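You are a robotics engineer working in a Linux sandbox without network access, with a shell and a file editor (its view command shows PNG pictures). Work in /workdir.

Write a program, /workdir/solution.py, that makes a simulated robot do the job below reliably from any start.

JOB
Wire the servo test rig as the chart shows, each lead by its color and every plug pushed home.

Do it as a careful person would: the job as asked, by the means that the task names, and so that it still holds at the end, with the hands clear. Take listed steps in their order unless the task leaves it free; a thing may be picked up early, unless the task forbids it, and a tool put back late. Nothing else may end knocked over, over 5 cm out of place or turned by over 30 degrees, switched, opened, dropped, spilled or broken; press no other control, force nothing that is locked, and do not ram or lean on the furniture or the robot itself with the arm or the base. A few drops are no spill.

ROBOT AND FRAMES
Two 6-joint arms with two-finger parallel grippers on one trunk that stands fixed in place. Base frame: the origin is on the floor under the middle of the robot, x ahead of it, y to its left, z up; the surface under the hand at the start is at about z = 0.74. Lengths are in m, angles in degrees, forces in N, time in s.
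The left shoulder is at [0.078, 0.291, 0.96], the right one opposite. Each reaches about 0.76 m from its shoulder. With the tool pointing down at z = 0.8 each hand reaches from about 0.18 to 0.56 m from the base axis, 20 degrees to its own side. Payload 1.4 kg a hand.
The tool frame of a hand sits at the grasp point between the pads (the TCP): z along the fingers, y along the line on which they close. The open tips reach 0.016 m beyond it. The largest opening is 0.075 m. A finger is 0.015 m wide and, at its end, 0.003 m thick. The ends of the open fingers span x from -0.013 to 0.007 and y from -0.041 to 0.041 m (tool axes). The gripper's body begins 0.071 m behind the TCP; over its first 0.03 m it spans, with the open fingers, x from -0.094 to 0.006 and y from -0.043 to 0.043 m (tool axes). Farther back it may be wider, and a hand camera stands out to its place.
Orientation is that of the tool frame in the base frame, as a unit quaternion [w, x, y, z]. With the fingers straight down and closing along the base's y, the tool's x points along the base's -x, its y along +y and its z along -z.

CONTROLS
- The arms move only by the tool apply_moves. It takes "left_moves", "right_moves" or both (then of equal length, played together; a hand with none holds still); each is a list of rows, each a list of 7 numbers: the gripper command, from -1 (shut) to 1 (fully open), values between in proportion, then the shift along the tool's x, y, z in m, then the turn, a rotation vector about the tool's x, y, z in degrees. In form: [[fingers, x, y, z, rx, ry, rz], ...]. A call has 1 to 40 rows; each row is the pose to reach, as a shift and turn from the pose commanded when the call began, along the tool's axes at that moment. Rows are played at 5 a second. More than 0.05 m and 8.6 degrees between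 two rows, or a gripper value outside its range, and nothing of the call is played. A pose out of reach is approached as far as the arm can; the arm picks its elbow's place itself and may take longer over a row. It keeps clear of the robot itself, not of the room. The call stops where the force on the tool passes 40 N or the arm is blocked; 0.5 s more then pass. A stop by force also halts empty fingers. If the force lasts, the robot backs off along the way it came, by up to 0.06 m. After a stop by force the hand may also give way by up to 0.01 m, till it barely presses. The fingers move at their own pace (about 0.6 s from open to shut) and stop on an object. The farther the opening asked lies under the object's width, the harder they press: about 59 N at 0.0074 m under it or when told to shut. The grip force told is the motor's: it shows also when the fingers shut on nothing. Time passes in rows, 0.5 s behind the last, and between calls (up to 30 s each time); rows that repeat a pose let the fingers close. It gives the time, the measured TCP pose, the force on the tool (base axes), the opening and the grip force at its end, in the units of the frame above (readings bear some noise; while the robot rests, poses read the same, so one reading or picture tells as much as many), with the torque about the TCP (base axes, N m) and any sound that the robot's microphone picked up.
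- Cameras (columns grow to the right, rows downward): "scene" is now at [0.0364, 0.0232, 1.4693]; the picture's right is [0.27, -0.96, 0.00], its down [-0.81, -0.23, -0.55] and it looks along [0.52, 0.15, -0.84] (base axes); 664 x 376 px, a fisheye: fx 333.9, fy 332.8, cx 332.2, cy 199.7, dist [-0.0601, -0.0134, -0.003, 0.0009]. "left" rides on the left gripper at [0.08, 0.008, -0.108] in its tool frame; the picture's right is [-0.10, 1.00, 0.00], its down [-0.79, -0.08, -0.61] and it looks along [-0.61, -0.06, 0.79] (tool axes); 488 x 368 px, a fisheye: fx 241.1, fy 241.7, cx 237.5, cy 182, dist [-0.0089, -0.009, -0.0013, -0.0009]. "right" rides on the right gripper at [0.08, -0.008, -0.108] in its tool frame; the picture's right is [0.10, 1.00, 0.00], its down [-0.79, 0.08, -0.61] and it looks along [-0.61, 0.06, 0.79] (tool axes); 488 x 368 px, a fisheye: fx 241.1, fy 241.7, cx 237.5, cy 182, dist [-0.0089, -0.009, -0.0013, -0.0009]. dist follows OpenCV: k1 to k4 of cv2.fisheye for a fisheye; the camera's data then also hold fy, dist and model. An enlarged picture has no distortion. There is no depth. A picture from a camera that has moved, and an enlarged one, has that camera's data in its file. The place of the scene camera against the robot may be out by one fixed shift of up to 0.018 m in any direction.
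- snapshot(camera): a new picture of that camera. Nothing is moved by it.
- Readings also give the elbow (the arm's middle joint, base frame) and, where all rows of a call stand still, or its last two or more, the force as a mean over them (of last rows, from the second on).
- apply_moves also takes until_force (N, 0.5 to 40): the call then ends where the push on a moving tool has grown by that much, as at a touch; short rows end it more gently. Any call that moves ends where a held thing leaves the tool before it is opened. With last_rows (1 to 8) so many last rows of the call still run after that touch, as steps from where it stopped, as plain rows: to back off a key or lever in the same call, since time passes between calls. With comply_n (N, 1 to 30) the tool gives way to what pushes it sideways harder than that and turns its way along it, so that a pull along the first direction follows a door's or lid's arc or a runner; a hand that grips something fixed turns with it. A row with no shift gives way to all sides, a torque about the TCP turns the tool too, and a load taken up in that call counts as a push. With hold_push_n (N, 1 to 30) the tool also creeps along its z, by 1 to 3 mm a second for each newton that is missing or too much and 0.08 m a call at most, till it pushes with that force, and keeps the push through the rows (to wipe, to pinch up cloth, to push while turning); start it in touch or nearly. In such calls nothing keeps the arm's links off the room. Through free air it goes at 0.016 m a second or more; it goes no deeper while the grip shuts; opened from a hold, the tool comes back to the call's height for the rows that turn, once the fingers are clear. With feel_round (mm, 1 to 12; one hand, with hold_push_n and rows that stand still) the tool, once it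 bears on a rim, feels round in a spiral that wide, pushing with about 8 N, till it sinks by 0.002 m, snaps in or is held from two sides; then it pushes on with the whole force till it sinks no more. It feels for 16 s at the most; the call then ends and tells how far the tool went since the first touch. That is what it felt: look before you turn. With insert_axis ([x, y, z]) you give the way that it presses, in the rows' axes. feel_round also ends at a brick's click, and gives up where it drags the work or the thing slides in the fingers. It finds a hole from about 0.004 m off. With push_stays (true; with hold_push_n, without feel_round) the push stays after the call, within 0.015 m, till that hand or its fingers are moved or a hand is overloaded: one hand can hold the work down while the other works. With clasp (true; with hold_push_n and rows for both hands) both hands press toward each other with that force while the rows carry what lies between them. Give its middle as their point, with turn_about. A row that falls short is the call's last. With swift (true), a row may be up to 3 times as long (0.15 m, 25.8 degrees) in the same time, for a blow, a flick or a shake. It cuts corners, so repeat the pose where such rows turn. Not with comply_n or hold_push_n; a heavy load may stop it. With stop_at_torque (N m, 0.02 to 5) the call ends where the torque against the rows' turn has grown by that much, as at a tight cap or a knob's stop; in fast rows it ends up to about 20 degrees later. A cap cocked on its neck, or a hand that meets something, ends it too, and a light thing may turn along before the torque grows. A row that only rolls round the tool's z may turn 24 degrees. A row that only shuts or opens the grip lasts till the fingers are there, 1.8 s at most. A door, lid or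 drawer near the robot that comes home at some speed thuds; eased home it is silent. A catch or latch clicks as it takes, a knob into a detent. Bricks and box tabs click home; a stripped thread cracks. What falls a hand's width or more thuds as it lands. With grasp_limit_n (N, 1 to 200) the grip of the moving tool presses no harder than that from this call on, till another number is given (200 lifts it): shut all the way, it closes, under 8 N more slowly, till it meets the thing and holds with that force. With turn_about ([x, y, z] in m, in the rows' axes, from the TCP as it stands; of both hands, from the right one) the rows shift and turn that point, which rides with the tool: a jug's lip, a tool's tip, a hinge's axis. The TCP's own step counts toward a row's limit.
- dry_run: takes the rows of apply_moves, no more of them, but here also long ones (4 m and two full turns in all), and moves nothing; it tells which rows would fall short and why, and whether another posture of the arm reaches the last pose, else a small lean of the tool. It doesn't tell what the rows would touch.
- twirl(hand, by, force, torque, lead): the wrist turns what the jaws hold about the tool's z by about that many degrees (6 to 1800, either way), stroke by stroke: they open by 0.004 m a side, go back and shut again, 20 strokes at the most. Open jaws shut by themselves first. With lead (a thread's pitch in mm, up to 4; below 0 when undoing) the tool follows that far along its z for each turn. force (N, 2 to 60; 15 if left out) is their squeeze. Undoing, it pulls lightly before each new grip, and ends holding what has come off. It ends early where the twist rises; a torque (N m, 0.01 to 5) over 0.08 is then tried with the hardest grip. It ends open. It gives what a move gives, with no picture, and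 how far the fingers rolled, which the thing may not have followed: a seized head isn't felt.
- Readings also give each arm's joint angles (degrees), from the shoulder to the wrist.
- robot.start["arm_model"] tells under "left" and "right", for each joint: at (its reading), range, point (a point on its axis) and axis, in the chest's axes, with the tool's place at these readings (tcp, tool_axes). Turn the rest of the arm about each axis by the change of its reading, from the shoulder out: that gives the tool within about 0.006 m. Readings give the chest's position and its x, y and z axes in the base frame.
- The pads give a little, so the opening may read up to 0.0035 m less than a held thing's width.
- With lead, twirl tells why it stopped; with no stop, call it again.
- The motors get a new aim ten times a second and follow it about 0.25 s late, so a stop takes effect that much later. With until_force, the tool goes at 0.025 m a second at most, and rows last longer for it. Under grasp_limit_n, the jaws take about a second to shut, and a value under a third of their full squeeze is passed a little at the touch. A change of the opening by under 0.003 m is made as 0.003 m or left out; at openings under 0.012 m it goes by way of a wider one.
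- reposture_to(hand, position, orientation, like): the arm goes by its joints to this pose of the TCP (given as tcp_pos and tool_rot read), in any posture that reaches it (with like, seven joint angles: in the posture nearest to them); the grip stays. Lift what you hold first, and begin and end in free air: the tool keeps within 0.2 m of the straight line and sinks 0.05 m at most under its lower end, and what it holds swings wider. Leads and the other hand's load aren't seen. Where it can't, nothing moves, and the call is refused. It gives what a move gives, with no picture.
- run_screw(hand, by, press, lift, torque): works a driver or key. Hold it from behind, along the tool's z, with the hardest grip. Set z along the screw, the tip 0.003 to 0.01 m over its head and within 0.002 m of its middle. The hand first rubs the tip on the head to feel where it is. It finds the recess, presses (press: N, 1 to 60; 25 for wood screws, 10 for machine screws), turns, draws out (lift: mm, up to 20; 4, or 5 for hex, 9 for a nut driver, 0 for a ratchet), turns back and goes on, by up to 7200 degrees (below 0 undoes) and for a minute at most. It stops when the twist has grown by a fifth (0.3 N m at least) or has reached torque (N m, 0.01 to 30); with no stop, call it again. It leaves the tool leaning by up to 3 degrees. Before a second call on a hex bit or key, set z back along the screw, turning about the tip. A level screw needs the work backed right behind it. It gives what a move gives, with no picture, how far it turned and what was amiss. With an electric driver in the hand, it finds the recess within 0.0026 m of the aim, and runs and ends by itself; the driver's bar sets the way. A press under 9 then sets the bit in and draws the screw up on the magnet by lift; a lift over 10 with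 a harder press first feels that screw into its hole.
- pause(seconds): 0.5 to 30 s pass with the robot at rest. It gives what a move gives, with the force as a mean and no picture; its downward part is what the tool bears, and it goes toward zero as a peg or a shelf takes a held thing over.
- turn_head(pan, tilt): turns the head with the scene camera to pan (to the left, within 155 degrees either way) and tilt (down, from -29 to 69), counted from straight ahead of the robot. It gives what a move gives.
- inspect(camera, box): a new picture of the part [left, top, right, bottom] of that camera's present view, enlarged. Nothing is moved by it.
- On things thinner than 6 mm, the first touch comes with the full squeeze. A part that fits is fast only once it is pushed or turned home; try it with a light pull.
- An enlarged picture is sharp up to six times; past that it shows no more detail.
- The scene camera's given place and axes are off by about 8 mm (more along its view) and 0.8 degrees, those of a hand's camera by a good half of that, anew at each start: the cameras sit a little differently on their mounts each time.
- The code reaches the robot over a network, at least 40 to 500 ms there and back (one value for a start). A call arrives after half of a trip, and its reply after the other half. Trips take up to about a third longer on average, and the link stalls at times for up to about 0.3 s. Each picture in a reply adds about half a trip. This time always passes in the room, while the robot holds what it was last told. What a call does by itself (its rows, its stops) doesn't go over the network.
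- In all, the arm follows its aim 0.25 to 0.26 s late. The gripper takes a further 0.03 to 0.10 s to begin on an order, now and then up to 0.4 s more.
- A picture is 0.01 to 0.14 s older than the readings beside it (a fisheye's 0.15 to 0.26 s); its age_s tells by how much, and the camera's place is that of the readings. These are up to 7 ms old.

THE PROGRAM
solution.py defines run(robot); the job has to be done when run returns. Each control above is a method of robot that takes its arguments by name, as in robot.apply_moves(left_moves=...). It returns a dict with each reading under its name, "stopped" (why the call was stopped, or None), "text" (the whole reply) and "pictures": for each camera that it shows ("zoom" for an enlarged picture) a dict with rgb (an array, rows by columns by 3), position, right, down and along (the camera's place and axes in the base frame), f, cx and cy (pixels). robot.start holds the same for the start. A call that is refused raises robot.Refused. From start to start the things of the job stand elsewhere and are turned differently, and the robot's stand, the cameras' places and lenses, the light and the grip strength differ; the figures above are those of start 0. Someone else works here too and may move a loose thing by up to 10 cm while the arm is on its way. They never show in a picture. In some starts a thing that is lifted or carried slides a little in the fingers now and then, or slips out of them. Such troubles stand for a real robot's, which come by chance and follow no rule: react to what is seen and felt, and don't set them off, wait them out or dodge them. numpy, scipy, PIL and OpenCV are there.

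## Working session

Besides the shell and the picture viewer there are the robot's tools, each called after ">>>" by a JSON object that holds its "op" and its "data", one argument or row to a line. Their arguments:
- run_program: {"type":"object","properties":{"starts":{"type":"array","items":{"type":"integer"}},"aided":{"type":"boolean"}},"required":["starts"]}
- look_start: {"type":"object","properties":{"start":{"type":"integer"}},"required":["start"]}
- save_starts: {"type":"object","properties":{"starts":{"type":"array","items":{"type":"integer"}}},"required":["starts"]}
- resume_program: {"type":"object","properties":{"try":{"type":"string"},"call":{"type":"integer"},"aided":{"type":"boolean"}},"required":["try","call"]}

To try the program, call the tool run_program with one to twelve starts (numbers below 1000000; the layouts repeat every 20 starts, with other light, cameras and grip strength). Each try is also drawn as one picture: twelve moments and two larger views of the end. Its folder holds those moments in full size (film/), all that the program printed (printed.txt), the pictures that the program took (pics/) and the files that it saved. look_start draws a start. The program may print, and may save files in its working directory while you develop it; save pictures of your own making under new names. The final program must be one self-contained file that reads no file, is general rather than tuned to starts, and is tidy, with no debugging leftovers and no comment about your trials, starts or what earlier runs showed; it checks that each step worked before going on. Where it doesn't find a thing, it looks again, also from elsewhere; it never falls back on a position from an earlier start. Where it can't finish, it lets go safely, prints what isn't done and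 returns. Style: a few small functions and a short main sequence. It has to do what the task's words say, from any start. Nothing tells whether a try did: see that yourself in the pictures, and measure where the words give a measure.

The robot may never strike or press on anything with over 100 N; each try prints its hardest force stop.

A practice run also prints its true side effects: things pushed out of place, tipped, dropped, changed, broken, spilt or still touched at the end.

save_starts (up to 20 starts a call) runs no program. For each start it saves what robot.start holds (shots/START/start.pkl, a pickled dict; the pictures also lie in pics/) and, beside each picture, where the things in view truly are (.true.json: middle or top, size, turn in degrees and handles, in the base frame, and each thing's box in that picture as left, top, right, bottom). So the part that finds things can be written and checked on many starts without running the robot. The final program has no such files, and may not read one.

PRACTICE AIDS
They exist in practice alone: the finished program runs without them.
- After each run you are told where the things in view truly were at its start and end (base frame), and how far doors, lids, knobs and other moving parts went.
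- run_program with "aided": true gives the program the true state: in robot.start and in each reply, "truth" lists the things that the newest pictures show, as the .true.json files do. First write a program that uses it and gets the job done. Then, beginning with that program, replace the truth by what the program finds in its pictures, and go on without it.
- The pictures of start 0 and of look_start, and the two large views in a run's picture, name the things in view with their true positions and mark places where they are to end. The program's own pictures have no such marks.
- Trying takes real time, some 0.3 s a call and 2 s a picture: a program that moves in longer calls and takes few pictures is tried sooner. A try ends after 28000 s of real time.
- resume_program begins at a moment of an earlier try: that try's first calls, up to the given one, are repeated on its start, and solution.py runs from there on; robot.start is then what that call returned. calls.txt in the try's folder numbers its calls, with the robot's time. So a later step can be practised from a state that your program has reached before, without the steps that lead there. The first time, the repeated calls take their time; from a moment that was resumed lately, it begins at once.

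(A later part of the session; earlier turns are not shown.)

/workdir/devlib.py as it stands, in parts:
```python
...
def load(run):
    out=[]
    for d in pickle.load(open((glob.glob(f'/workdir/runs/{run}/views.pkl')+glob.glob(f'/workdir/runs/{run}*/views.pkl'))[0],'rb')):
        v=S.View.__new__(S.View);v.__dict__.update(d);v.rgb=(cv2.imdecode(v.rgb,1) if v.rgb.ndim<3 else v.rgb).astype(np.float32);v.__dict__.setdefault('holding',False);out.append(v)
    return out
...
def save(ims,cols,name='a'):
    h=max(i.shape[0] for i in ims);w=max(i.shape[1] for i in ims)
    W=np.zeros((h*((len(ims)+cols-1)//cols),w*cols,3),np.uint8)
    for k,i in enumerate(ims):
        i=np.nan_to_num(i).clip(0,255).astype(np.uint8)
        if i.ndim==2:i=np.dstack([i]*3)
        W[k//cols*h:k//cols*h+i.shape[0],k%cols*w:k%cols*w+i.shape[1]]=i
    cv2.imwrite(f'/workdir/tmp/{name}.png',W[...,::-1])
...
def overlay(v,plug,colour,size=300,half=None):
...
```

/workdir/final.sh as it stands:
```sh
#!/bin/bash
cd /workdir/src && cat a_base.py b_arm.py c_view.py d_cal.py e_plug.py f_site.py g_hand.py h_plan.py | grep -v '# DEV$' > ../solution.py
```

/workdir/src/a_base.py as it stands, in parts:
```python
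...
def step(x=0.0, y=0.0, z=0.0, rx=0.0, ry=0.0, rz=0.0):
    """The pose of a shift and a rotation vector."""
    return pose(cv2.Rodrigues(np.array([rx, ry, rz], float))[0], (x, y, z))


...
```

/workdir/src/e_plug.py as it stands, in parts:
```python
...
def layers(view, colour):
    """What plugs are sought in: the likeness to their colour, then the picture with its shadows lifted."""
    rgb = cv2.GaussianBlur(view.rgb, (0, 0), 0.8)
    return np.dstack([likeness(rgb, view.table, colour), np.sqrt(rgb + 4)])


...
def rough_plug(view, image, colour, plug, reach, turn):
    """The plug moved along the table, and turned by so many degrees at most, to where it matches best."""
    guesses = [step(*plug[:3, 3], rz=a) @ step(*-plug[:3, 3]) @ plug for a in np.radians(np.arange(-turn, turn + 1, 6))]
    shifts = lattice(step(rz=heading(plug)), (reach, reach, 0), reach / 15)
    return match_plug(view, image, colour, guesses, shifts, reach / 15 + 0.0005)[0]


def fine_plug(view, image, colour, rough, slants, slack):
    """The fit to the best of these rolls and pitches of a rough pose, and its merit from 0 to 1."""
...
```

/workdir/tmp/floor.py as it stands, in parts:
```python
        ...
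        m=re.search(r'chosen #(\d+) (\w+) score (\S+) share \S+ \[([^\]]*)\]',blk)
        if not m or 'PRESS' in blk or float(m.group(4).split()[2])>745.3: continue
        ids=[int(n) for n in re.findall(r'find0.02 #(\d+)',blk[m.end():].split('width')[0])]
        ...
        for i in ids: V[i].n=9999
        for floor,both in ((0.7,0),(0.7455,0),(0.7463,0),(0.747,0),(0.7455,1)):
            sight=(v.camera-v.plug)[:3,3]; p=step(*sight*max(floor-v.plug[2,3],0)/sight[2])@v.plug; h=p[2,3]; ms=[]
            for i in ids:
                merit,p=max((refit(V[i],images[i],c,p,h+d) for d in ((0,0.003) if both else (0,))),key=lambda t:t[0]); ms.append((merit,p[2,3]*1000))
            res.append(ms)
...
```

```bash
cd /workdir && sed -e 's/float(m.group(4).split()\[2\])>745.3/float(m.group(4).split()[2])<=745.3 or int(m.group(1))%2/' -e 's/((0.7,0),(0.7455,0),(0.7463,0),(0.747,0),(0.7455,1))/((0.7455,0),(0.7455,1))/' -e 's/ms.append((merit,p\[2,3\]\*1000))/ms.append((merit,p[2,3]*1000,(inv(unrolled(v.plug))@p)[0,3]*1000))/' -e "s/print(run,m.group(1),c,.*/print(run,m.group(1),c,round(h*1000,1),*(res[1,-1]-res[0,-1]).round(2),ids[-1],flush=True)/" tmp/floor.py > tmp/floor2.py; (OMP_NUM_THREADS=1 timeout 400 ./py tmp/floor2.py 0 > tmp/f0.txt &  OMP_NUM_THREADS=1 timeout 400 ./py tmp/floor2.py 1 > tmp/f1.txt; wait); cat tmp/f0.txt tmp/f1.txt > tmp/f.txt; awk '{m+=$5;z+=$6;x+=$7;zz+=$6*$6;xx+=$7*$7} END{print NR,m/NR,z/NR,sqrt(zz/NR),x/NR,sqrt(xx/NR)}' tmp/f.txt; awk '$7>2||$7<-2||$6>1.5||$6<-1.5' tmp/f.txt
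```

```text
359 0.00674095 0.142396 0.893435 -0.245738 2.73923
028_start64 96 red 746.8 0.04 2.72 -8.73 104
028_start72 32 white 745.6 0.1 4.83 -8.4 35
028_start72 148 orange 747.3 -0.02 2.83 -6.74 152
028_start75 20 white 748.9 0.14 2.74 8.4 31
029_start49 140 orange 749.5 0.13 3.08 8.77 143
029_start49 164 orange 747.5 0.06 -4.01 12.89 169
029_start58 26 blue 746.0 0.03 2.37 -6.24 32
029_start58 104 yellow 746.3 0.11 3.3 3.18 110
030_start94 246 white 752.6 0.07 9.41 -21.85 257
028_start74 118 orange 750.9 0.05 2.38 -1.37 122
028_start74 194 blue 748.0 0.0 2.02 -4.99 196
030_start93 202 white 750.5 0.18 8.85 -1.96 207
030_start99 52 green 746.2 0.01 -2.63 3.53 54
033_start111 250 white 756.0 0.15 -0.6 -39.61 253
033_start131 124 orange 747.5 -0.06 -1.54 -1.1 126
```

```bash
cd /workdir && cat > tmp/floor3.py <<'EOF'
from devlib import *
def refit(view,image,colour,plug,height):
    rough = rough_plug(view, image, colour, step(z=height - plug[2, 3]) @ plug, 0.008, 6)
    return fine_plug(view, image, colour, rough, [(0, 0)], 0.02)
ims=[[],[],[],[]]
for k,l in enumerate([l.split() for l in open('/workdir/tmp/f.txt') if abs(float(l.split()[6]))>2][:14]):
    V=load(l[0]); v=V[int(l[1])]; c=l[2]
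    for both in (0,1):
        sight=(v.camera-v.plug)[:3,3]; p=step(*sight*max(0.7455-v.plug[2,3],0)/sight[2])@v.plug; h=p[2,3]
        for i in range(int(l[1])+1,int(l[-1])+1):
            V[i].n=9999; im=layers(V[i],c)
            merit,p=max((refit(V[i],im,c,p,h+d) for d in ((0,0.003) if both else (0,))),key=lambda t:t[0])
        o=overlay(V[i],p,c,210).copy(); cv2.putText(o,'%s %d %.2f'%(l[0][9:],both,merit),(3,14),0,0.5,(0,255,255),1); ims[both+2*(k//7)].append(o)
for r in ims: r+= [ims[0][0]*0]*(7-len(r))
save(sum(ims,[]),7)
EOF
./py tmp/floor3.py
```

```text
(no output)
```

View /workdir/tmp/a.png

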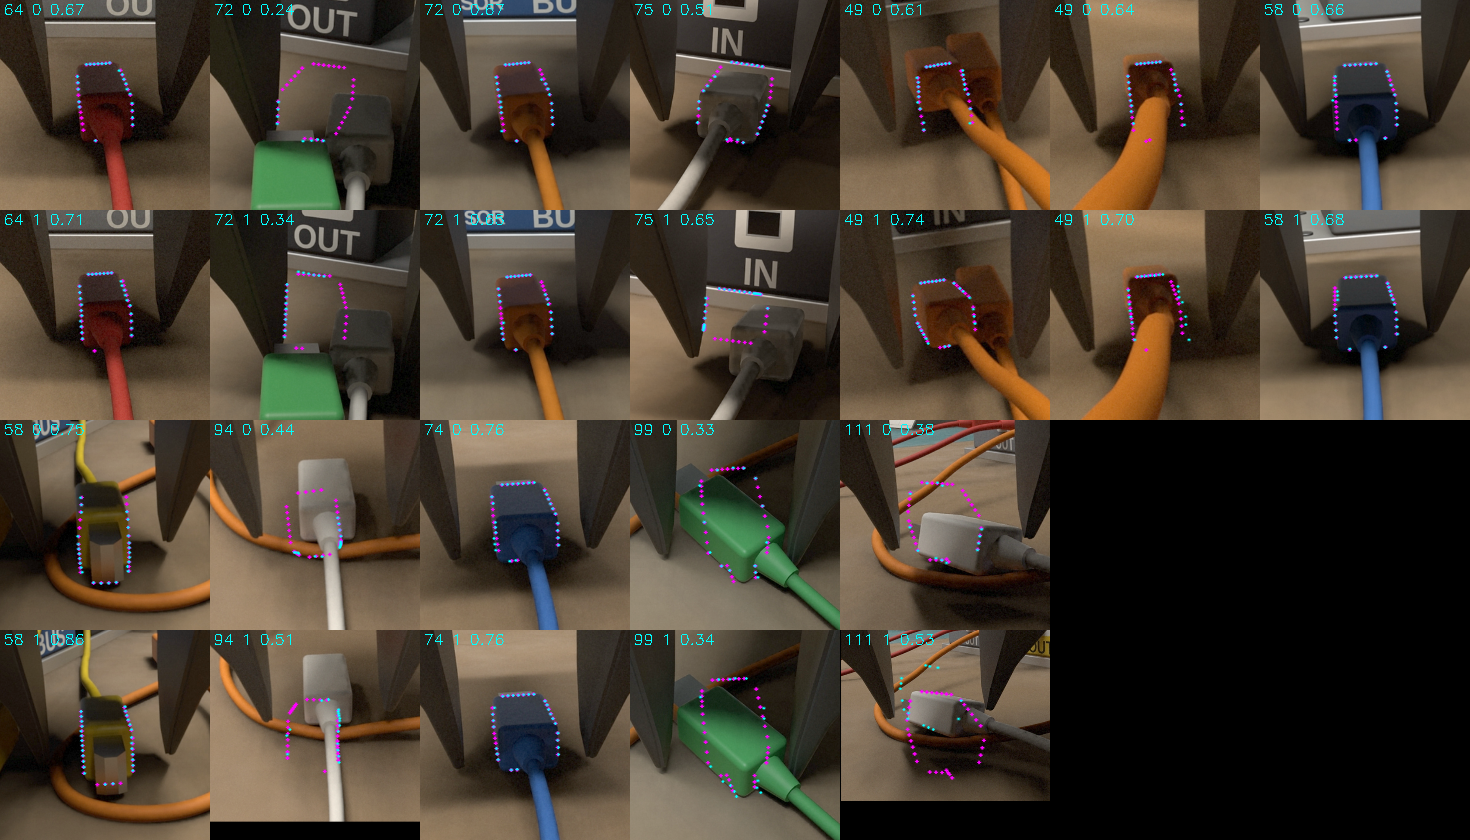

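```bash
cd /workdir && ./final.sh && diff old/sol_031.py solution.py; grep -c 'DEV$\|dev_' solution.py; awk 'length>120' solution.py | wc -l; python3 -m py_compile solution.py && cp solution.py old/sol_034.py && cp -r src old/src13
```

```text
456c456
<     """Correct the camera's place on the hand by where the ends of the two dark fingers show."""
---
>     """Correct the camera's place on the hand by the outline of both fingertips, lighter or darker than the ground."""
466c466
<     lights = [np.log(cv2.GaussianBlur(view.rgb[..., 0], (0, 0), 0.8) + 8) for view in views]
---
>     lights = [np.log(cv2.GaussianBlur(view.rgb, (0, 0), 0.8) + 8) for view in views]
471,473c471,473
<         contrast = np.mean([np.subtract(*np.split(view.sample(light, view.tool, pairs), 2, axis=1)).clip(-0.2, 0.6)
<                             for view, light in zip(views, lights)], axis=0)
<         shift = shifts[np.nan_to_num(contrast).mean(1).argmax()]
---
>         contrast = np.nan_to_num([np.subtract(*np.split(view.sample(light, view.tool, pairs), 2, axis=1))
>                                   for view, light in zip(views, lights)])
>         shift = shifts[np.tanh(norm(contrast, axis=3) / 0.4).mean((0, 2)).argmax()]
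674a675,676
>     sight, sunk = (view.camera - plug)[:3, 3], max(LYING_Z - 0.0015 - plug[2, 3], 0)
>     plug = step(*sight * sunk / sight[2]) @ plug                  # it lies no lower than the table lets it
0
0
```

>>> {"op": "run_program", "data": {
  "starts": [120,121,122,123,125,126,127,128,129,132,133,151]
}}

```text
start 120: the program ran to its end; ended at 5135 s after 2341 calls; force stops 0; side effects: none; picture: runs/034_start120/film.png
truly, at the start (base frame, m): red lead middle [0.355, 0.222, 0.748]; red plug middle [0.423, 0.297, 0.747], turned -60.0 degrees; red plug middle [0.457, 0.238, 0.747], turned -60.0 degrees; orange lead middle [0.37, -0.027, 0.743]; orange plug middle [0.468, 0.011, 0.747], turned -88.0 degrees; orange plug middle [0.47, -0.057, 0.747], turned -88.0 degrees; white lead middle [0.321, -0.26, 0.743]; white plug middle [0.419, -0.229, 0.747], turned -91.0 degrees; white plug middle [0.418, -0.297, 0.747], turned -91.0 degrees; blue lead middle [0.247, 0.269, 0.743]; blue plug middle [0.335, 0.328, 0.747], turned -75.0 degrees; blue plug middle [0.352, 0.262, 0.747], turned -75.0 degrees; green lead middle [0.305, -0.169, 0.743]; green plug middle [0.401, -0.125, 0.747], turned -84.0 degrees; green plug middle [0.408, -0.193, 0.747], turned -84.0 degrees; yellow lead middle [0.3, 0.074, 0.743]
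truly, at the end (base frame, m): red lead middle [0.41, 0.361, 0.762]; red plug middle [0.504, 0.39, 0.775], turned -90.0 degrees; red plug middle [0.505, 0.319, 0.776], turned -90.0 degrees; orange lead middle [0.415, 0.188, 0.758]; orange plug middle [0.504, 0.271, 0.775], turned -89.0 degrees; orange plug middle [0.505, 0.105, 0.776], turned -90.0 degrees; white lead middle [0.412, 0.119, 0.759]; white plug middle [0.504, 0.19, 0.776], turned -90.0 degrees; white plug middle [0.504, 0.055, 0.776], turned -90.0 degrees; blue lead middle [0.408, -0.026, 0.76]; blue plug middle [0.506, 0.005, 0.776], turned -90.0 degrees; blue plug middle [0.506, -0.066, 0.777], turned -90.0 degrees; green lead middle [0.409, -0.14, 0.759]; green plug middle [0.506, -0.114, 0.776], turned -90.0 degrees; green plug middle [0.507, -0.176, 0.776], turned -90.0 degrees; yellow lead middle [0.412, -0.288, 0.759]
Not done: no yellow plug is home in socket 11 from the left

start 121: the program ran to its end; ended at 1478 s after 794 calls; force stops 0; side effects: none; picture: runs/034_start121/film.png
truly, at the start (base frame, m): red lead middle [0.363, 0.274, 0.743]; red plug middle [0.465, 0.293, 0.747], turned -99.0 degrees; red plug middle [0.455, 0.225, 0.747], turned -98.0 degrees; orange lead middle [0.362, -0.099, 0.743]; orange plug middle [0.465, -0.088, 0.747], turned -103.0 degrees; orange plug middle [0.451, -0.154, 0.747], turned -103.0 degrees; white lead middle [0.281, -0.359, 0.743]; white plug middle [0.373, -0.312, 0.747], turned -82.0 degrees; white plug middle [0.383, -0.379, 0.747], turned -82.0 degrees; blue lead middle [0.256, 0.339, 0.743]; blue plug middle [0.36, 0.361, 0.747], turned -97.0 degrees; blue plug middle [0.351, 0.293, 0.747], turned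 -97.0 degrees; green lead middle [0.358, -0.271, 0.743]; green plug middle [0.446, -0.217, 0.747], turned -73.0 degrees; green plug middle [0.466, -0.282, 0.747], turned -73.0 degrees; yellow lead middle [0.31, 0.06, 0.743]
truly, at the end (base frame, m): red lead middle [0.408, 0.307, 0.758]; red plug middle [0.505, 0.34, 0.776], turned -90.0 degrees; red plug middle [0.505, 0.269, 0.776], turned -90.0 degrees; orange lead middle [0.415, 0.138, 0.758]; orange plug middle [0.505, 0.221, 0.776], turned -89.0 degrees; orange plug middle [0.505, 0.055, 0.776], turned -90.0 degrees; white lead middle [0.412, 0.069, 0.759]; white plug middle [0.504, 0.14, 0.776], turned -90.0 degrees; white plug middle [0.504, 0.005, 0.776], turned -90.0 degrees; blue lead middle [0.409, -0.076, 0.759]; blue plug middle [0.506, -0.045, 0.776], turned -90.0 degrees; blue plug middle [0.506, -0.116, 0.776], turned -90.0 degrees; green lead middle [0.452, -0.151, 0.773]; green plug middle [0.506, -0.164, 0.776], turned -89.0 degrees; green plug middle [0.506, -0.226, 0.776], turned -90.0 degrees; yellow lead middle [0.408, -0.312, 0.759]
All twelve plugs have snapped home and are seen in their sockets.

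start 122: the program ran to its end; ended at 1476 s after 762 calls; force stops 0; side effects: none; picture: runs/034_start122/film.png
truly, at the start (base frame, m): red lead middle [0.378, 0.317, 0.743]; red plug middle [0.476, 0.353, 0.747], turned -88.0 degrees; red plug middle [0.477, 0.285, 0.747], turned -88.0 degrees; orange lead middle [0.29, -0.027, 0.743]; orange plug middle [0.391, 0.001, 0.747], turned -93.0 degrees; orange plug middle [0.387, -0.067, 0.747], turned -93.0 degrees; white lead middle [0.227, -0.208, 0.742]; white plug middle [0.318, -0.159, 0.747], turned -81.0 degrees; white plug middle [0.328, -0.226, 0.747], turned -81.0 degrees; blue lead middle [0.258, 0.387, 0.743]; blue plug middle [0.364, 0.382, 0.747], turned -112.0 degrees; blue plug middle [0.339, 0.319, 0.747], turned -111.0 degrees; green lead middle [0.365, -0.165, 0.743]; green plug middle [0.459, -0.13, 0.747], turned -79.0 degrees; green plug middle [0.471, -0.196, 0.747], turned -80.0 degrees; yellow lead middle [0.36, 0.173, 0.743]
truly, at the end (base frame, m): red lead middle [0.408, 0.357, 0.759]; red plug middle [0.505, 0.39, 0.776], turned -90.0 degrees; red plug middle [0.505, 0.319, 0.776], turned -90.0 degrees; orange lead middle [0.415, 0.189, 0.758]; orange plug middle [0.505, 0.271, 0.776], turned -90.0 degrees; orange plug middle [0.505, 0.105, 0.776], turned -90.0 degrees; white lead middle [0.412, 0.119, 0.758]; white plug middle [0.504, 0.19, 0.776], turned -90.0 degrees; white plug middle [0.504, 0.055, 0.776], turned -90.0 degrees; blue lead middle [0.408, -0.027, 0.759]; blue plug middle [0.506, 0.005, 0.776], turned -90.0 degrees; blue plug middle [0.506, -0.066, 0.776], turned -89.0 degrees; green lead middle [0.41, -0.127, 0.76]; green plug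 middle [0.507, -0.114, 0.776], turned -90.0 degrees; green plug middle [0.507, -0.176, 0.776], turned -90.0 degrees; yellow lead middle [0.408, -0.261, 0.758]
All twelve plugs have snapped home and are seen in their sockets.

start 123: the program ran to its end; ended at 1619 s after 791 calls; force stops 0; side effects: none; picture: runs/034_start123/film.png
truly, at the start (base frame, m): red lead middle [0.289, 0.34, 0.743]; red plug middle [0.387, 0.376, 0.747], turned -89.0 degrees; red plug middle [0.389, 0.308, 0.747], turned -89.0 degrees; orange lead middle [0.369, 0.063, 0.743]; orange plug middle [0.47, 0.087, 0.747], turned -95.0 degrees; orange plug middle [0.464, 0.02, 0.747], turned -95.0 degrees; white lead middle [0.336, -0.253, 0.743]; white plug middle [0.41, -0.181, 0.747], turned -65.0 degrees; white plug middle [0.44, -0.242, 0.747], turned -64.0 degrees; blue lead middle [0.333, 0.491, 0.743]; blue plug middle [0.437, 0.509, 0.747], turned -99.0 degrees; blue plug middle [0.427, 0.442, 0.747], turned -99.0 degrees; green lead middle [0.353, -0.136, 0.743]; green plug middle [0.41, -0.048, 0.747], turned -52.0 degrees; green plug middle [0.452, -0.102, 0.747], turned -52.0 degrees; yellow lead middle [0.376, 0.212, 0.743]
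truly, at the end (base frame, m): red lead middle [0.408, 0.459, 0.759]; red plug middle [0.505, 0.49, 0.776], turned -90.0 degrees; red plug middle [0.505, 0.419, 0.776], turned -90.0 degrees; orange lead middle [0.415, 0.289, 0.758]; orange plug middle [0.504, 0.371, 0.776], turned -90.0 degrees; orange plug middle [0.505, 0.205, 0.776], turned -90.0 degrees; white lead middle [0.412, 0.224, 0.758]; white plug middle [0.504, 0.29, 0.776], turned -90.0 degrees; white plug middle [0.504, 0.155, 0.776], turned -90.0 degrees; blue lead middle [0.408, 0.067, 0.759]; blue plug middle [0.506, 0.105, 0.776], turned -90.0 degrees; blue plug middle [0.506, 0.034, 0.776], turned -90.0 degrees; green lead middle [0.409, -0.039, 0.759]; green plug middle [0.506, -0.014, 0.776], turned -90.0 degrees; green plug middle [0.506, -0.076, 0.776], turned -90.0 degrees; yellow lead middle [0.408, -0.161, 0.759]
All twelve plugs have snapped home and are seen in their sockets.

start 125: the program ran to its end; ended at 1557 s after 734 calls; force stops 0; side effects: none; picture: runs/034_start125/film.png
truly, at the start (base frame, m): red lead middle [0.311, 0.278, 0.743]; red plug middle [0.411, 0.308, 0.747], turned -92.0 degrees; red plug middle [0.409, 0.24, 0.747], turned -92.0 degrees; orange lead middle [0.295, -0.022, 0.743]; orange plug middle [0.378, 0.041, 0.747], turned -72.0 degrees; orange plug middle [0.4, -0.023, 0.747], turned -72.0 degrees; white lead middle [0.305, -0.264, 0.743]; white plug middle [0.408, -0.276, 0.747], turned -116.0 degrees; white plug middle [0.378, -0.338, 0.747], turned -116.0 degrees; blue lead middle [0.336, 0.394, 0.743]; blue plug middle [0.431, 0.44, 0.747], turned -83.0 degrees; blue plug middle [0.439, 0.373, 0.747], turned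 -83.0 degrees; green lead middle [0.314, -0.157, 0.743]; green plug middle [0.402, -0.098, 0.747], turned -75.0 degrees; green plug middle [0.419, -0.164, 0.747], turned -75.0 degrees; yellow lead middle [0.36, 0.085, 0.743]
truly, at the end (base frame, m): red lead middle [0.408, 0.358, 0.759]; red plug middle [0.505, 0.39, 0.776], turned -90.0 degrees; red plug middle [0.505, 0.319, 0.776], turned -90.0 degrees; orange lead middle [0.415, 0.188, 0.759]; orange plug middle [0.505, 0.271, 0.776], turned -90.0 degrees; orange plug middle [0.505, 0.105, 0.776], turned -90.0 degrees; white lead middle [0.412, 0.123, 0.759]; white plug middle [0.505, 0.19, 0.776], turned -90.0 degrees; white plug middle [0.504, 0.055, 0.776], turned -90.0 degrees; blue lead middle [0.409, -0.035, 0.759]; blue plug middle [0.506, 0.005, 0.776], turned -90.0 degrees; blue plug middle [0.506, -0.066, 0.776], turned -91.0 degrees; green lead middle [0.408, -0.145, 0.759]; green plug middle [0.506, -0.114, 0.776], turned -90.0 degrees; green plug middle [0.506, -0.176, 0.776], turned -90.0 degrees; yellow lead middle [0.408, -0.262, 0.758]
All twelve plugs have snapped home and are seen in their sockets.

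start 126: the program ran to its end; ended at 2077 s after 939 calls; force stops 0; side effects: none; picture: runs/034_start126/film.png
truly, at the start (base frame, m): red lead middle [0.359, 0.278, 0.743]; red plug middle [0.446, 0.337, 0.747], turned -75.0 degrees; red plug middle [0.464, 0.271, 0.747], turned -75.0 degrees; orange lead middle [0.315, 0.084, 0.743]; orange plug middle [0.418, 0.068, 0.747], turned -118.0 degrees; orange plug middle [0.387, 0.008, 0.747], turned -118.0 degrees; white lead middle [0.253, -0.183, 0.744]; white plug middle [0.355, -0.176, 0.747], turned -105.0 degrees; white plug middle [0.34, -0.241, 0.747], turned -103.0 degrees; blue lead middle [0.248, 0.392, 0.743]; blue plug middle [0.336, 0.451, 0.747], turned -75.0 degrees; blue plug middle [0.354, 0.386, 0.747], turned -75.0 degrees; green lead middle [0.248, -0.104, 0.744]; green plug middle [0.334, -0.042, 0.747], turned -74.0 degrees; green plug middle [0.353, -0.108, 0.747], turned -73.0 degrees; yellow lead middle [0.313, 0.194, 0.743]
truly, at the end (base frame, m): red lead middle [0.408, 0.408, 0.758]; red plug middle [0.505, 0.44, 0.776], turned -90.0 degrees; red plug middle [0.505, 0.369, 0.776], turned -90.0 degrees; orange lead middle [0.415, 0.238, 0.758]; orange plug middle [0.505, 0.321, 0.776], turned -89.0 degrees; orange plug middle [0.505, 0.155, 0.776], turned -90.0 degrees; white lead middle [0.413, 0.178, 0.758]; white plug middle [0.504, 0.24, 0.776], turned -90.0 degrees; white plug middle [0.504, 0.105, 0.776], turned -90.0 degrees; blue lead middle [0.409, 0.014, 0.759]; blue plug middle [0.506, 0.055, 0.776], turned -90.0 degrees; blue plug middle [0.506, -0.016, 0.776], turned -90.0 degrees; green lead middle [0.412, -0.109, 0.765]; green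 plug middle [0.506, -0.064, 0.776], turned -90.0 degrees; green plug middle [0.506, -0.126, 0.776], turned -90.0 degrees; yellow lead middle [0.408, -0.21, 0.759]
All twelve plugs have snapped home and are seen in their sockets.

start 127: the program ran to its end; ended at 1601 s after 790 calls; force stops 0; side effects: none; picture: runs/034_start127/film.png
truly, at the start (base frame, m): red lead middle [0.349, 0.348, 0.743]; red plug middle [0.449, 0.378, 0.747], turned -93.0 degrees; red plug middle [0.446, 0.31, 0.747], turned -93.0 degrees; orange lead middle [0.317, 0.054, 0.743]; orange plug middle [0.416, 0.087, 0.747], turned -91.0 degrees; orange plug middle [0.415, 0.019, 0.747], turned -91.0 degrees; white lead middle [0.255, -0.157, 0.743]; white plug middle [0.355, -0.132, 0.747], turned -95.0 degrees; white plug middle [0.349, -0.2, 0.747], turned -95.0 degrees; blue lead middle [0.36, 0.472, 0.743]; blue plug middle [0.465, 0.487, 0.747], turned -101.0 degrees; blue plug middle [0.453, 0.42, 0.747], turned -101.0 degrees; green lead middle [0.365, -0.109, 0.743]; green plug middle [0.442, -0.079, 0.747], turned -65.0 degrees; green plug middle [0.471, -0.141, 0.747], turned -65.0 degrees; yellow lead middle [0.307, 0.243, 0.743]
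truly, at the end (base frame, m): red lead middle [0.408, 0.459, 0.758]; red plug middle [0.504, 0.49, 0.776], turned -90.0 degrees; red plug middle [0.505, 0.419, 0.776], turned -90.0 degrees; orange lead middle [0.415, 0.289, 0.758]; orange plug middle [0.504, 0.371, 0.776], turned -90.0 degrees; orange plug middle [0.505, 0.205, 0.776], turned -90.0 degrees; white lead middle [0.412, 0.224, 0.759]; white plug middle [0.504, 0.29, 0.776], turned -90.0 degrees; white plug middle [0.504, 0.155, 0.776], turned -90.0 degrees; blue lead middle [0.408, 0.067, 0.759]; blue plug middle [0.506, 0.105, 0.776], turned -90.0 degrees; blue plug middle [0.506, 0.034, 0.776], turned -90.0 degrees; green lead middle [0.427, -0.004, 0.759]; green plug middle [0.506, -0.014, 0.776], turned -90.0 degrees; green plug middle [0.506, -0.076, 0.776], turned -90.0 degrees; yellow lead middle [0.408, -0.157, 0.759]
All twelve plugs have snapped home and are seen in their sockets.

start 128: the program ran to its end; ended at 1763 s after 844 calls; force stops 0; side effects: none; picture: runs/034_start128/film.png
truly, at the start (base frame, m): red lead middle [0.274, 0.306, 0.743]; red plug middle [0.349, 0.383, 0.747], turned -60.0 degrees; red plug middle [0.373, 0.322, 0.747], turned -62.0 degrees; orange lead middle [0.379, 0.117, 0.743]; orange plug middle [0.463, 0.186, 0.747], turned -79.0 degrees; orange plug middle [0.476, 0.119, 0.747], turned -79.0 degrees; white lead middle [0.298, -0.259, 0.743]; white plug middle [0.364, -0.179, 0.747], turned -59.0 degrees; white plug middle [0.399, -0.238, 0.747], turned -59.0 degrees; blue lead middle [0.357, 0.43, 0.743]; blue plug middle [0.438, 0.494, 0.747], turned -67.0 degrees; blue plug middle [0.465, 0.431, 0.747], turned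 -67.0 degrees; green lead middle [0.263, -0.041, 0.743]; green plug middle [0.364, -0.009, 0.747], turned -91.0 degrees; green plug middle [0.363, -0.077, 0.747], turned -91.0 degrees; yellow lead middle [0.285, 0.202, 0.743]
truly, at the end (base frame, m): red lead middle [0.408, 0.458, 0.758]; red plug middle [0.505, 0.49, 0.776], turned -90.0 degrees; red plug middle [0.505, 0.419, 0.776], turned -90.0 degrees; orange lead middle [0.417, 0.28, 0.758]; orange plug middle [0.504, 0.371, 0.775], turned -90.0 degrees; orange plug middle [0.505, 0.205, 0.776], turned -90.0 degrees; white lead middle [0.412, 0.224, 0.759]; white plug middle [0.504, 0.29, 0.776], turned -90.0 degrees; white plug middle [0.505, 0.155, 0.776], turned -90.0 degrees; blue lead middle [0.409, 0.076, 0.758]; blue plug middle [0.506, 0.105, 0.776], turned -90.0 degrees; blue plug middle [0.506, 0.034, 0.776], turned -90.0 degrees; green lead middle [0.409, -0.045, 0.759]; green plug middle [0.507, -0.014, 0.776], turned -90.0 degrees; green plug middle [0.507, -0.076, 0.776], turned -90.0 degrees; yellow lead middle [0.408, -0.16, 0.759]
All twelve plugs have snapped home and are seen in their sockets.

start 129: the program ran to its end; ended at 1532 s after 788 calls; force stops 0; side effects: none; picture: runs/034_start129/film.png
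truly, at the start (base frame, m): red lead middle [0.319, 0.335, 0.743]; red plug middle [0.404, 0.396, 0.747], turned -73.0 degrees; red plug middle [0.423, 0.331, 0.747], turned -73.0 degrees; orange lead middle [0.359, 0.098, 0.743]; orange plug middle [0.46, 0.122, 0.747], turned -96.0 degrees; orange plug middle [0.454, 0.054, 0.747], turned -96.0 degrees; white lead middle [0.317, -0.148, 0.743]; white plug middle [0.421, -0.144, 0.747], turned -107.0 degrees; white plug middle [0.401, -0.209, 0.747], turned -107.0 degrees; blue lead middle [0.249, 0.46, 0.743]; blue plug middle [0.344, 0.507, 0.747], turned -82.0 degrees; blue plug middle [0.353, 0.44, 0.747], turned -82.0 degrees; green lead middle [0.28, -0.063, 0.743]; green plug middle [0.366, -0.001, 0.747], turned -73.0 degrees; green plug middle [0.386, -0.066, 0.747], turned -73.0 degrees; yellow lead middle [0.303, 0.197, 0.743]
truly, at the end (base frame, m): red lead middle [0.408, 0.458, 0.759]; red plug middle [0.504, 0.49, 0.776], turned -90.0 degrees; red plug middle [0.505, 0.419, 0.776], turned -89.0 degrees; orange lead middle [0.415, 0.289, 0.758]; orange plug middle [0.504, 0.371, 0.776], turned -89.0 degrees; orange plug middle [0.505, 0.205, 0.776], turned -90.0 degrees; white lead middle [0.412, 0.223, 0.758]; white plug middle [0.504, 0.29, 0.776], turned -90.0 degrees; white plug middle [0.504, 0.155, 0.776], turned -90.0 degrees; blue lead middle [0.409, 0.065, 0.759]; blue plug middle [0.506, 0.105, 0.776], turned -90.0 degrees; blue plug middle [0.506, 0.034, 0.776], turned -89.0 degrees; green lead middle [0.409, -0.046, 0.759]; green plug middle [0.506, -0.014, 0.776], turned -90.0 degrees; green plug middle [0.507, -0.076, 0.776], turned -90.0 degrees; yellow lead middle [0.408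, -0.161, 0.759]
All twelve plugs have snapped home and are seen in their sockets.

start 132: the program ran to its end; ended at 1898 s after 866 calls; force stops 0; side effects: none; picture: runs/034_start132/film.png
truly, at the start (base frame, m): red lead middle [0.302, 0.373, 0.743]; red plug middle [0.404, 0.35, 0.747], turned -121.0 degrees; red plug middle [0.368, 0.292, 0.747], turned -121.0 degrees; orange lead middle [0.293, 0.042, 0.743]; orange plug middle [0.375, 0.106, 0.747], turned -71.0 degrees; orange plug middle [0.397, 0.042, 0.747], turned -71.0 degrees; white lead middle [0.287, -0.12, 0.745]; white plug middle [0.397, -0.154, 0.747], turned -124.0 degrees; white plug middle [0.328, -0.21, 0.747], turned -128.0 degrees; blue lead middle [0.3, 0.484, 0.743]; blue plug middle [0.405, 0.492, 0.747], turned -105.0 degrees; blue plug middle [0.388, 0.426, 0.747], turned -104.0 degrees; green lead middle [0.29, -0.091, 0.744]; green plug middle [0.368, -0.019, 0.747], turned -61.0 degrees; green plug middle [0.386, -0.067, 0.747], turned -56.0 degrees; yellow lead middle [0.243, 0.176, 0.743]
truly, at the end (base frame, m): red lead middle [0.358, 0.459, 0.759]; red plug middle [0.455, 0.49, 0.776], turned -90.0 degrees; red plug middle [0.455, 0.419, 0.776], turned -90.0 degrees; orange lead middle [0.365, 0.289, 0.758]; orange plug middle [0.455, 0.371, 0.776], turned -90.0 degrees; orange plug middle [0.455, 0.205, 0.776], turned -90.0 degrees; white lead middle [0.362, 0.228, 0.758]; white plug middle [0.454, 0.29, 0.776], turned -90.0 degrees; white plug middle [0.454, 0.155, 0.776], turned -90.0 degrees; blue lead middle [0.358, 0.067, 0.758]; blue plug middle [0.456, 0.105, 0.776], turned -90.0 degrees; blue plug middle [0.456, 0.034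, 0.776], turned -90.0 degrees; green lead middle [0.361, -0.056, 0.76]; green plug middle [0.456, -0.014, 0.776], turned -90.0 degrees; green plug middle [0.456, -0.076, 0.776], turned -90.0 degrees; yellow lead middle [0.358, -0.159, 0.759]
All twelve plugs have snapped home and are seen in their sockets.

start 133: the program ran to its end; ended at 1894 s after 1011 calls; force stops 0; side effects: none; picture: runs/034_start133/film.png
truly, at the start (base frame, m): red lead middle [0.248, 0.172, 0.743]; red plug middle [0.341, 0.221, 0.747], turned -81.0 degrees; red plug middle [0.351, 0.153, 0.747], turned -81.0 degrees; orange lead middle [0.377, -0.13, 0.743]; orange plug middle [0.474, -0.092, 0.747], turned -87.0 degrees; orange plug middle [0.478, -0.16, 0.747], turned -87.0 degrees; white lead middle [0.35, -0.331, 0.743]; white plug middle [0.453, -0.339, 0.747], turned -113.0 degrees; white plug middle [0.427, -0.402, 0.747], turned -113.0 degrees; blue lead middle [0.265, 0.32, 0.743]; blue plug middle [0.37, 0.334, 0.747], turned -101.0 degrees; blue plug middle [0.356, 0.268, 0.747], turned -101.0 degrees; green lead middle [0.281, -0.214, 0.743]; green plug middle [0.359, -0.144, 0.747], turned -67.0 degrees; green plug middle [0.386, -0.206, 0.747], turned -67.0 degrees; yellow lead middle [0.36, 0.092, 0.743]
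truly, at the end (base frame, m): red lead middle [0.408, 0.307, 0.759]; red plug middle [0.505, 0.34, 0.776], turned -90.0 degrees; red plug middle [0.505, 0.269, 0.776], turned -90.0 degrees; orange lead middle [0.415, 0.138, 0.757]; orange plug middle [0.504, 0.221, 0.775], turned -90.0 degrees; orange plug middle [0.505, 0.055, 0.776], turned -90.0 degrees; white lead middle [0.413, 0.069, 0.759]; white plug middle [0.504, 0.14, 0.776], turned -90.0 degrees; white plug middle [0.504, 0.005, 0.776], turned -90.0 degrees; blue lead middle [0.409, -0.075, 0.759]; blue plug middle [0.506, -0.044, 0.776], turned -91.0 degrees; blue plug middle [0.507, -0.116, 0.776], turned -90.0 degrees; green lead middle [0.409, -0.196, 0.76]; green plug middle [0.506, -0.164, 0.777], turned -90.0 degrees; green plug middle [0.507, -0.226, 0.776], turned -90.0 degrees; yellow lead middle [0.409, -0.313, 0.759]
All twelve plugs have snapped home and are seen in their sockets.

start 151: the program ran to its end; ended at 1398 s after 709 calls; force stops 0; side effects: none; picture: runs/034_start151/film.png
truly, at the start (base frame, m): red lead middle [0.365, 0.407, 0.743]; red plug middle [0.469, 0.411, 0.747], turned -107.0 degrees; red plug middle [0.449, 0.346, 0.747], turned -107.0 degrees; orange lead middle [0.283, 0.153, 0.743]; orange plug middle [0.372, 0.207, 0.747], turned -78.0 degrees; orange plug middle [0.387, 0.141, 0.747], turned -78.0 degrees; white lead middle [0.229, -0.132, 0.743]; white plug middle [0.312, -0.071, 0.747], turned -72.0 degrees; white plug middle [0.332, -0.135, 0.747], turned -72.0 degrees; blue lead middle [0.314, 0.546, 0.743]; blue plug middle [0.41, 0.592, 0.747], turned -83.0 degrees; blue plug middle [0.418, 0.525, 0.747], turned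 -83.0 degrees; green lead middle [0.315, -0.026, 0.743]; green plug middle [0.391, 0.042, 0.747], turned -61.0 degrees; green plug middle [0.424, -0.018, 0.747], turned -61.0 degrees; yellow lead middle [0.364, 0.275, 0.743]
truly, at the end (base frame, m): red lead middle [0.408, 0.509, 0.758]; red plug middle [0.505, 0.54, 0.776], turned -90.0 degrees; red plug middle [0.505, 0.469, 0.776], turned -90.0 degrees; orange lead middle [0.415, 0.339, 0.758]; orange plug middle [0.505, 0.421, 0.776], turned -90.0 degrees; orange plug middle [0.505, 0.255, 0.776], turned -90.0 degrees; white lead middle [0.412, 0.274, 0.758]; white plug middle [0.504, 0.34, 0.776], turned -90.0 degrees; white plug middle [0.504, 0.205, 0.776], turned -90.0 degrees; blue lead middle [0.409, 0.116, 0.759]; blue plug middle [0.506, 0.155, 0.776], turned -90.0 degrees; blue plug middle [0.506, 0.084, 0.776], turned -90.0 degrees; green lead middle [0.409, 0.01, 0.758]; green plug middle [0.506, 0.036, 0.776], turned -90.0 degrees; green plug middle [0.506, -0.026, 0.776], turned -90.0 degrees; yellow lead middle [0.408, -0.109, 0.759]
All twelve plugs have snapped home and are seen in their sockets.
```

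```bash
cd /workdir && cmp solution.py old/sol_034.py && ./py - <<'EOF'
import glob,json,cv2,numpy as np
ims=[]
for d in sorted(glob.glob('/workdir/runs/034_*')):
    fs=sorted(glob.glob(d+'/pics/*_zoom.png'),key=lambda f:int(f.split('/')[-1].split('_')[0]))
    f=[f for f in fs if json.load(open(f[:-3]+'json'))['position'][2]>1.3][-1]
    im=cv2.imread(f); im=cv2.resize((255*(im/255)**0.7).astype(np.uint8),(380,380),interpolation=cv2.INTER_AREA)
    cv2.putText(im,d.split('start')[-1],(3,18),0,0.7,(0,255,255),2); ims.append(im)
cv2.imwrite('/workdir/tmp/b.png',np.vstack([np.hstack(ims[i:i+4]) for i in range(0,12,4)]))
EOF
```

```text
(no output)
```

View /workdir/tmp/b.png

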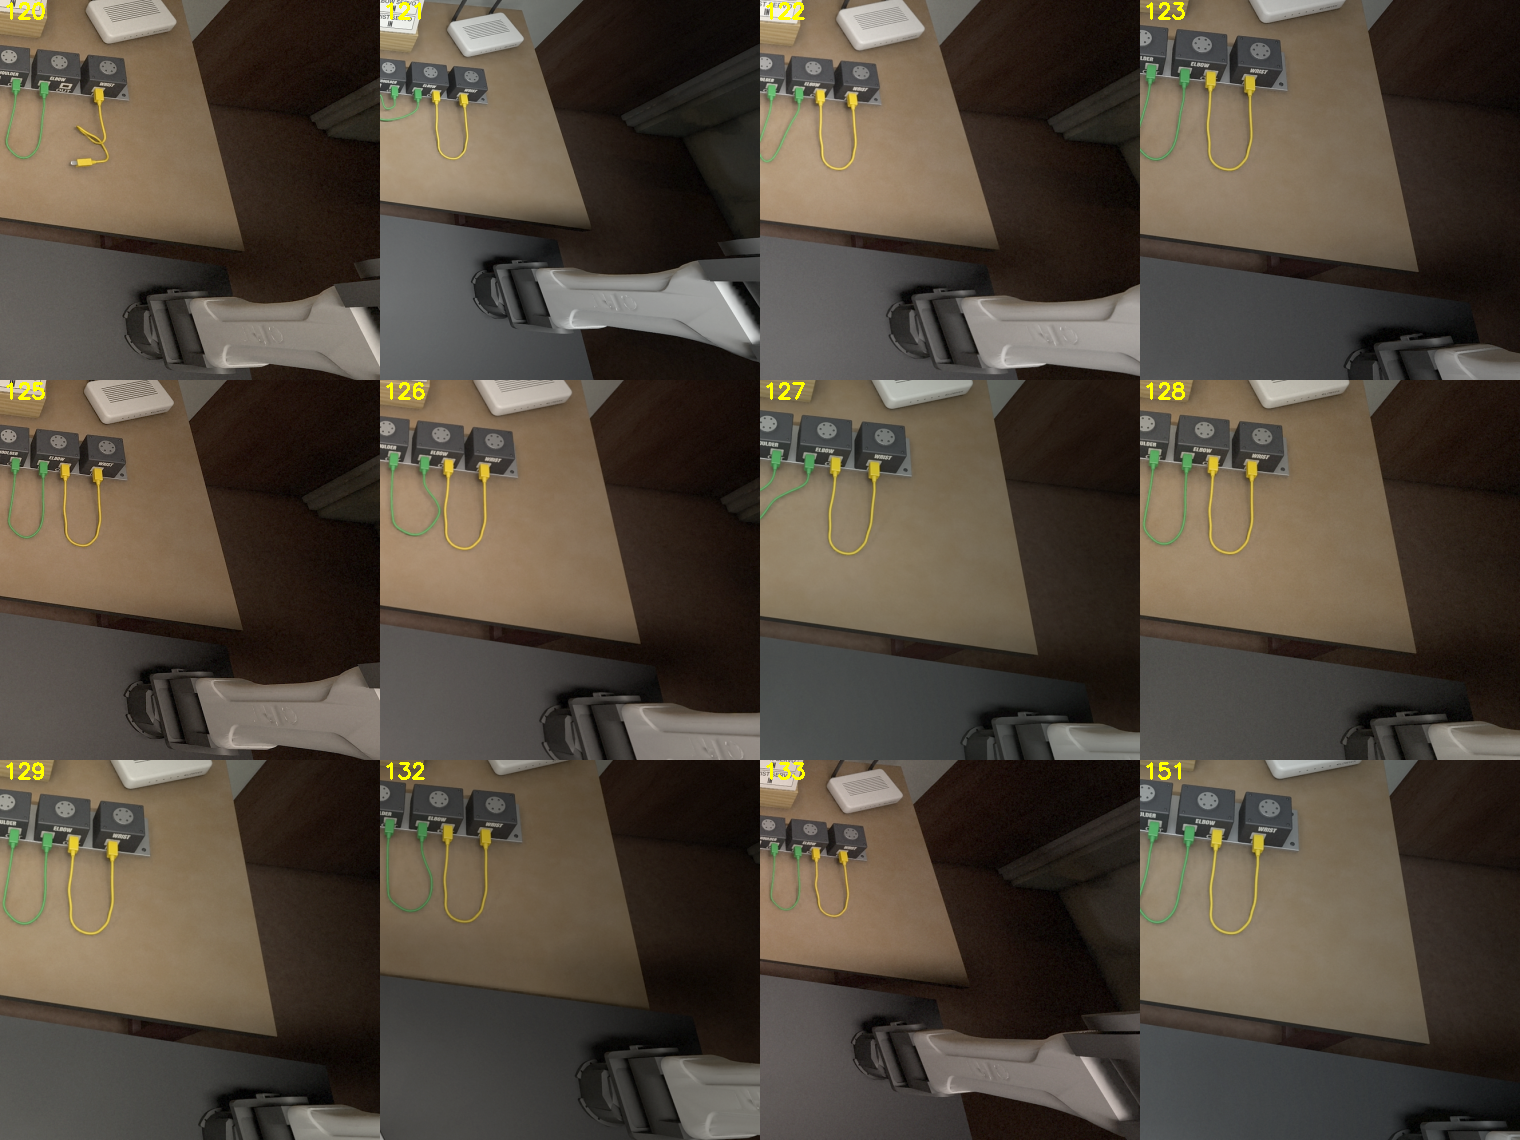

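View /workdir/runs/034_start120/film.png

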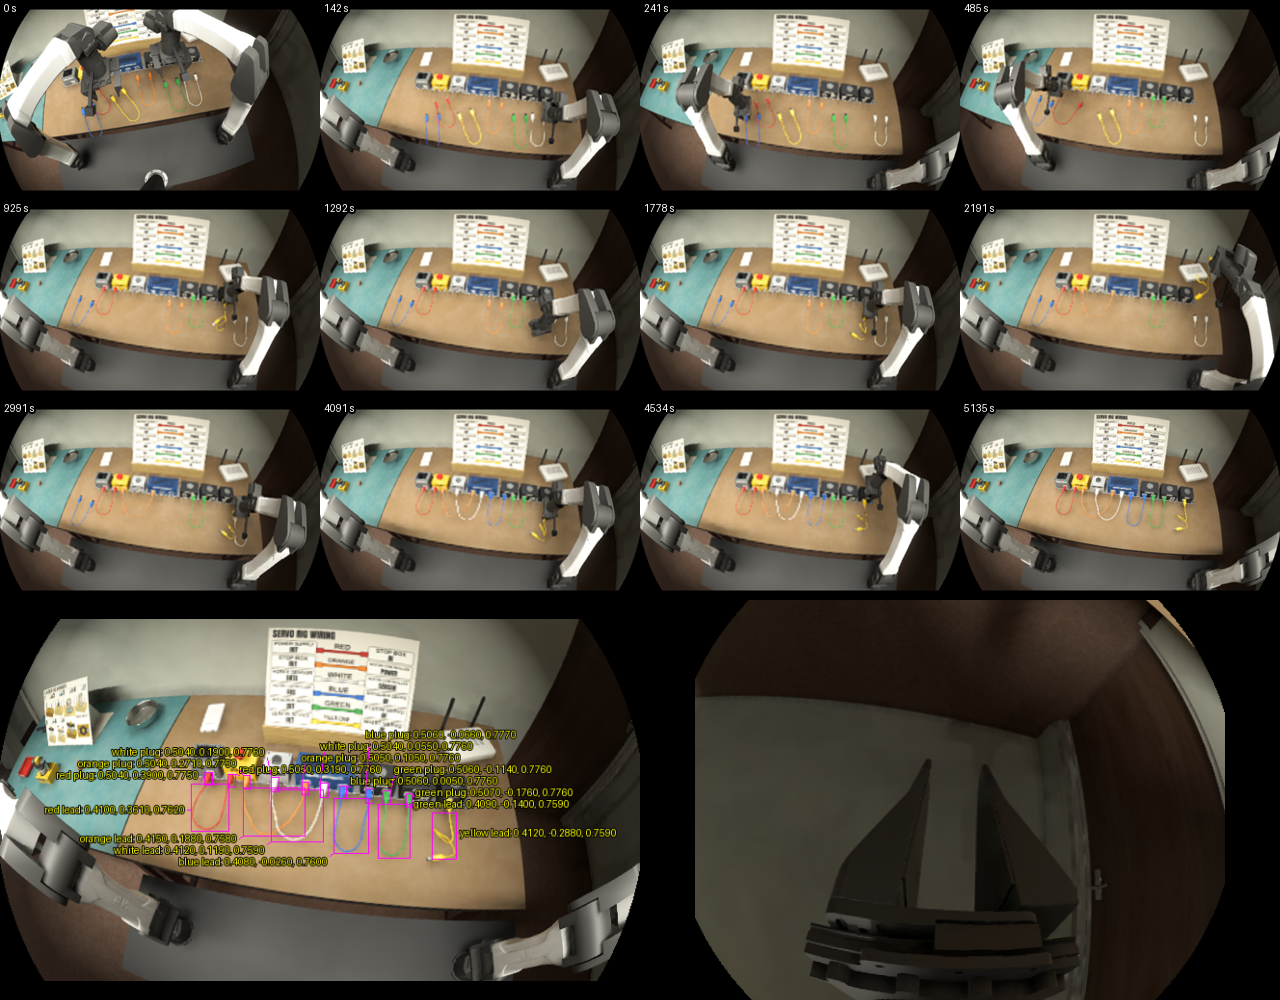

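```bash
cd /workdir && ./py - <<'EOF'
import glob,json,cv2,numpy as np
fs=sorted(glob.glob('/workdir/runs/034_start120/pics/*_zoom.png'),key=lambda f:int(f.split('/')[-1].split('_')[0]))
num=lambda f:int(f.split('/')[-1].split('_')[0])
sc=[f for f in fs if json.load(open(f[:-3]+'json'))['position'][2]>1.3][1:]
ims=[]
for f in sc[2::3][7:]:
    im=cv2.imread(f); h=im.shape[0]; im=im[int(.08*h):int(.68*h),:int(.6*h)]
    im=cv2.resize((255*(im/255)**0.7).astype(np.uint8),(170,170),interpolation=cv2.INTER_AREA)
    cv2.putText(im,str(num(f)),(3,14),0,0.5,(0,255,255),1); ims.append(im)
ims=ims[:54]; ims+=[0*ims[0]]*(-len(ims)%9)
cv2.imwrite('/workdir/tmp/b.png',np.vstack([np.hstack(ims[i:i+9]) for i in range(0,len(ims),9)]))
EOF
```

```text
(no output)
```

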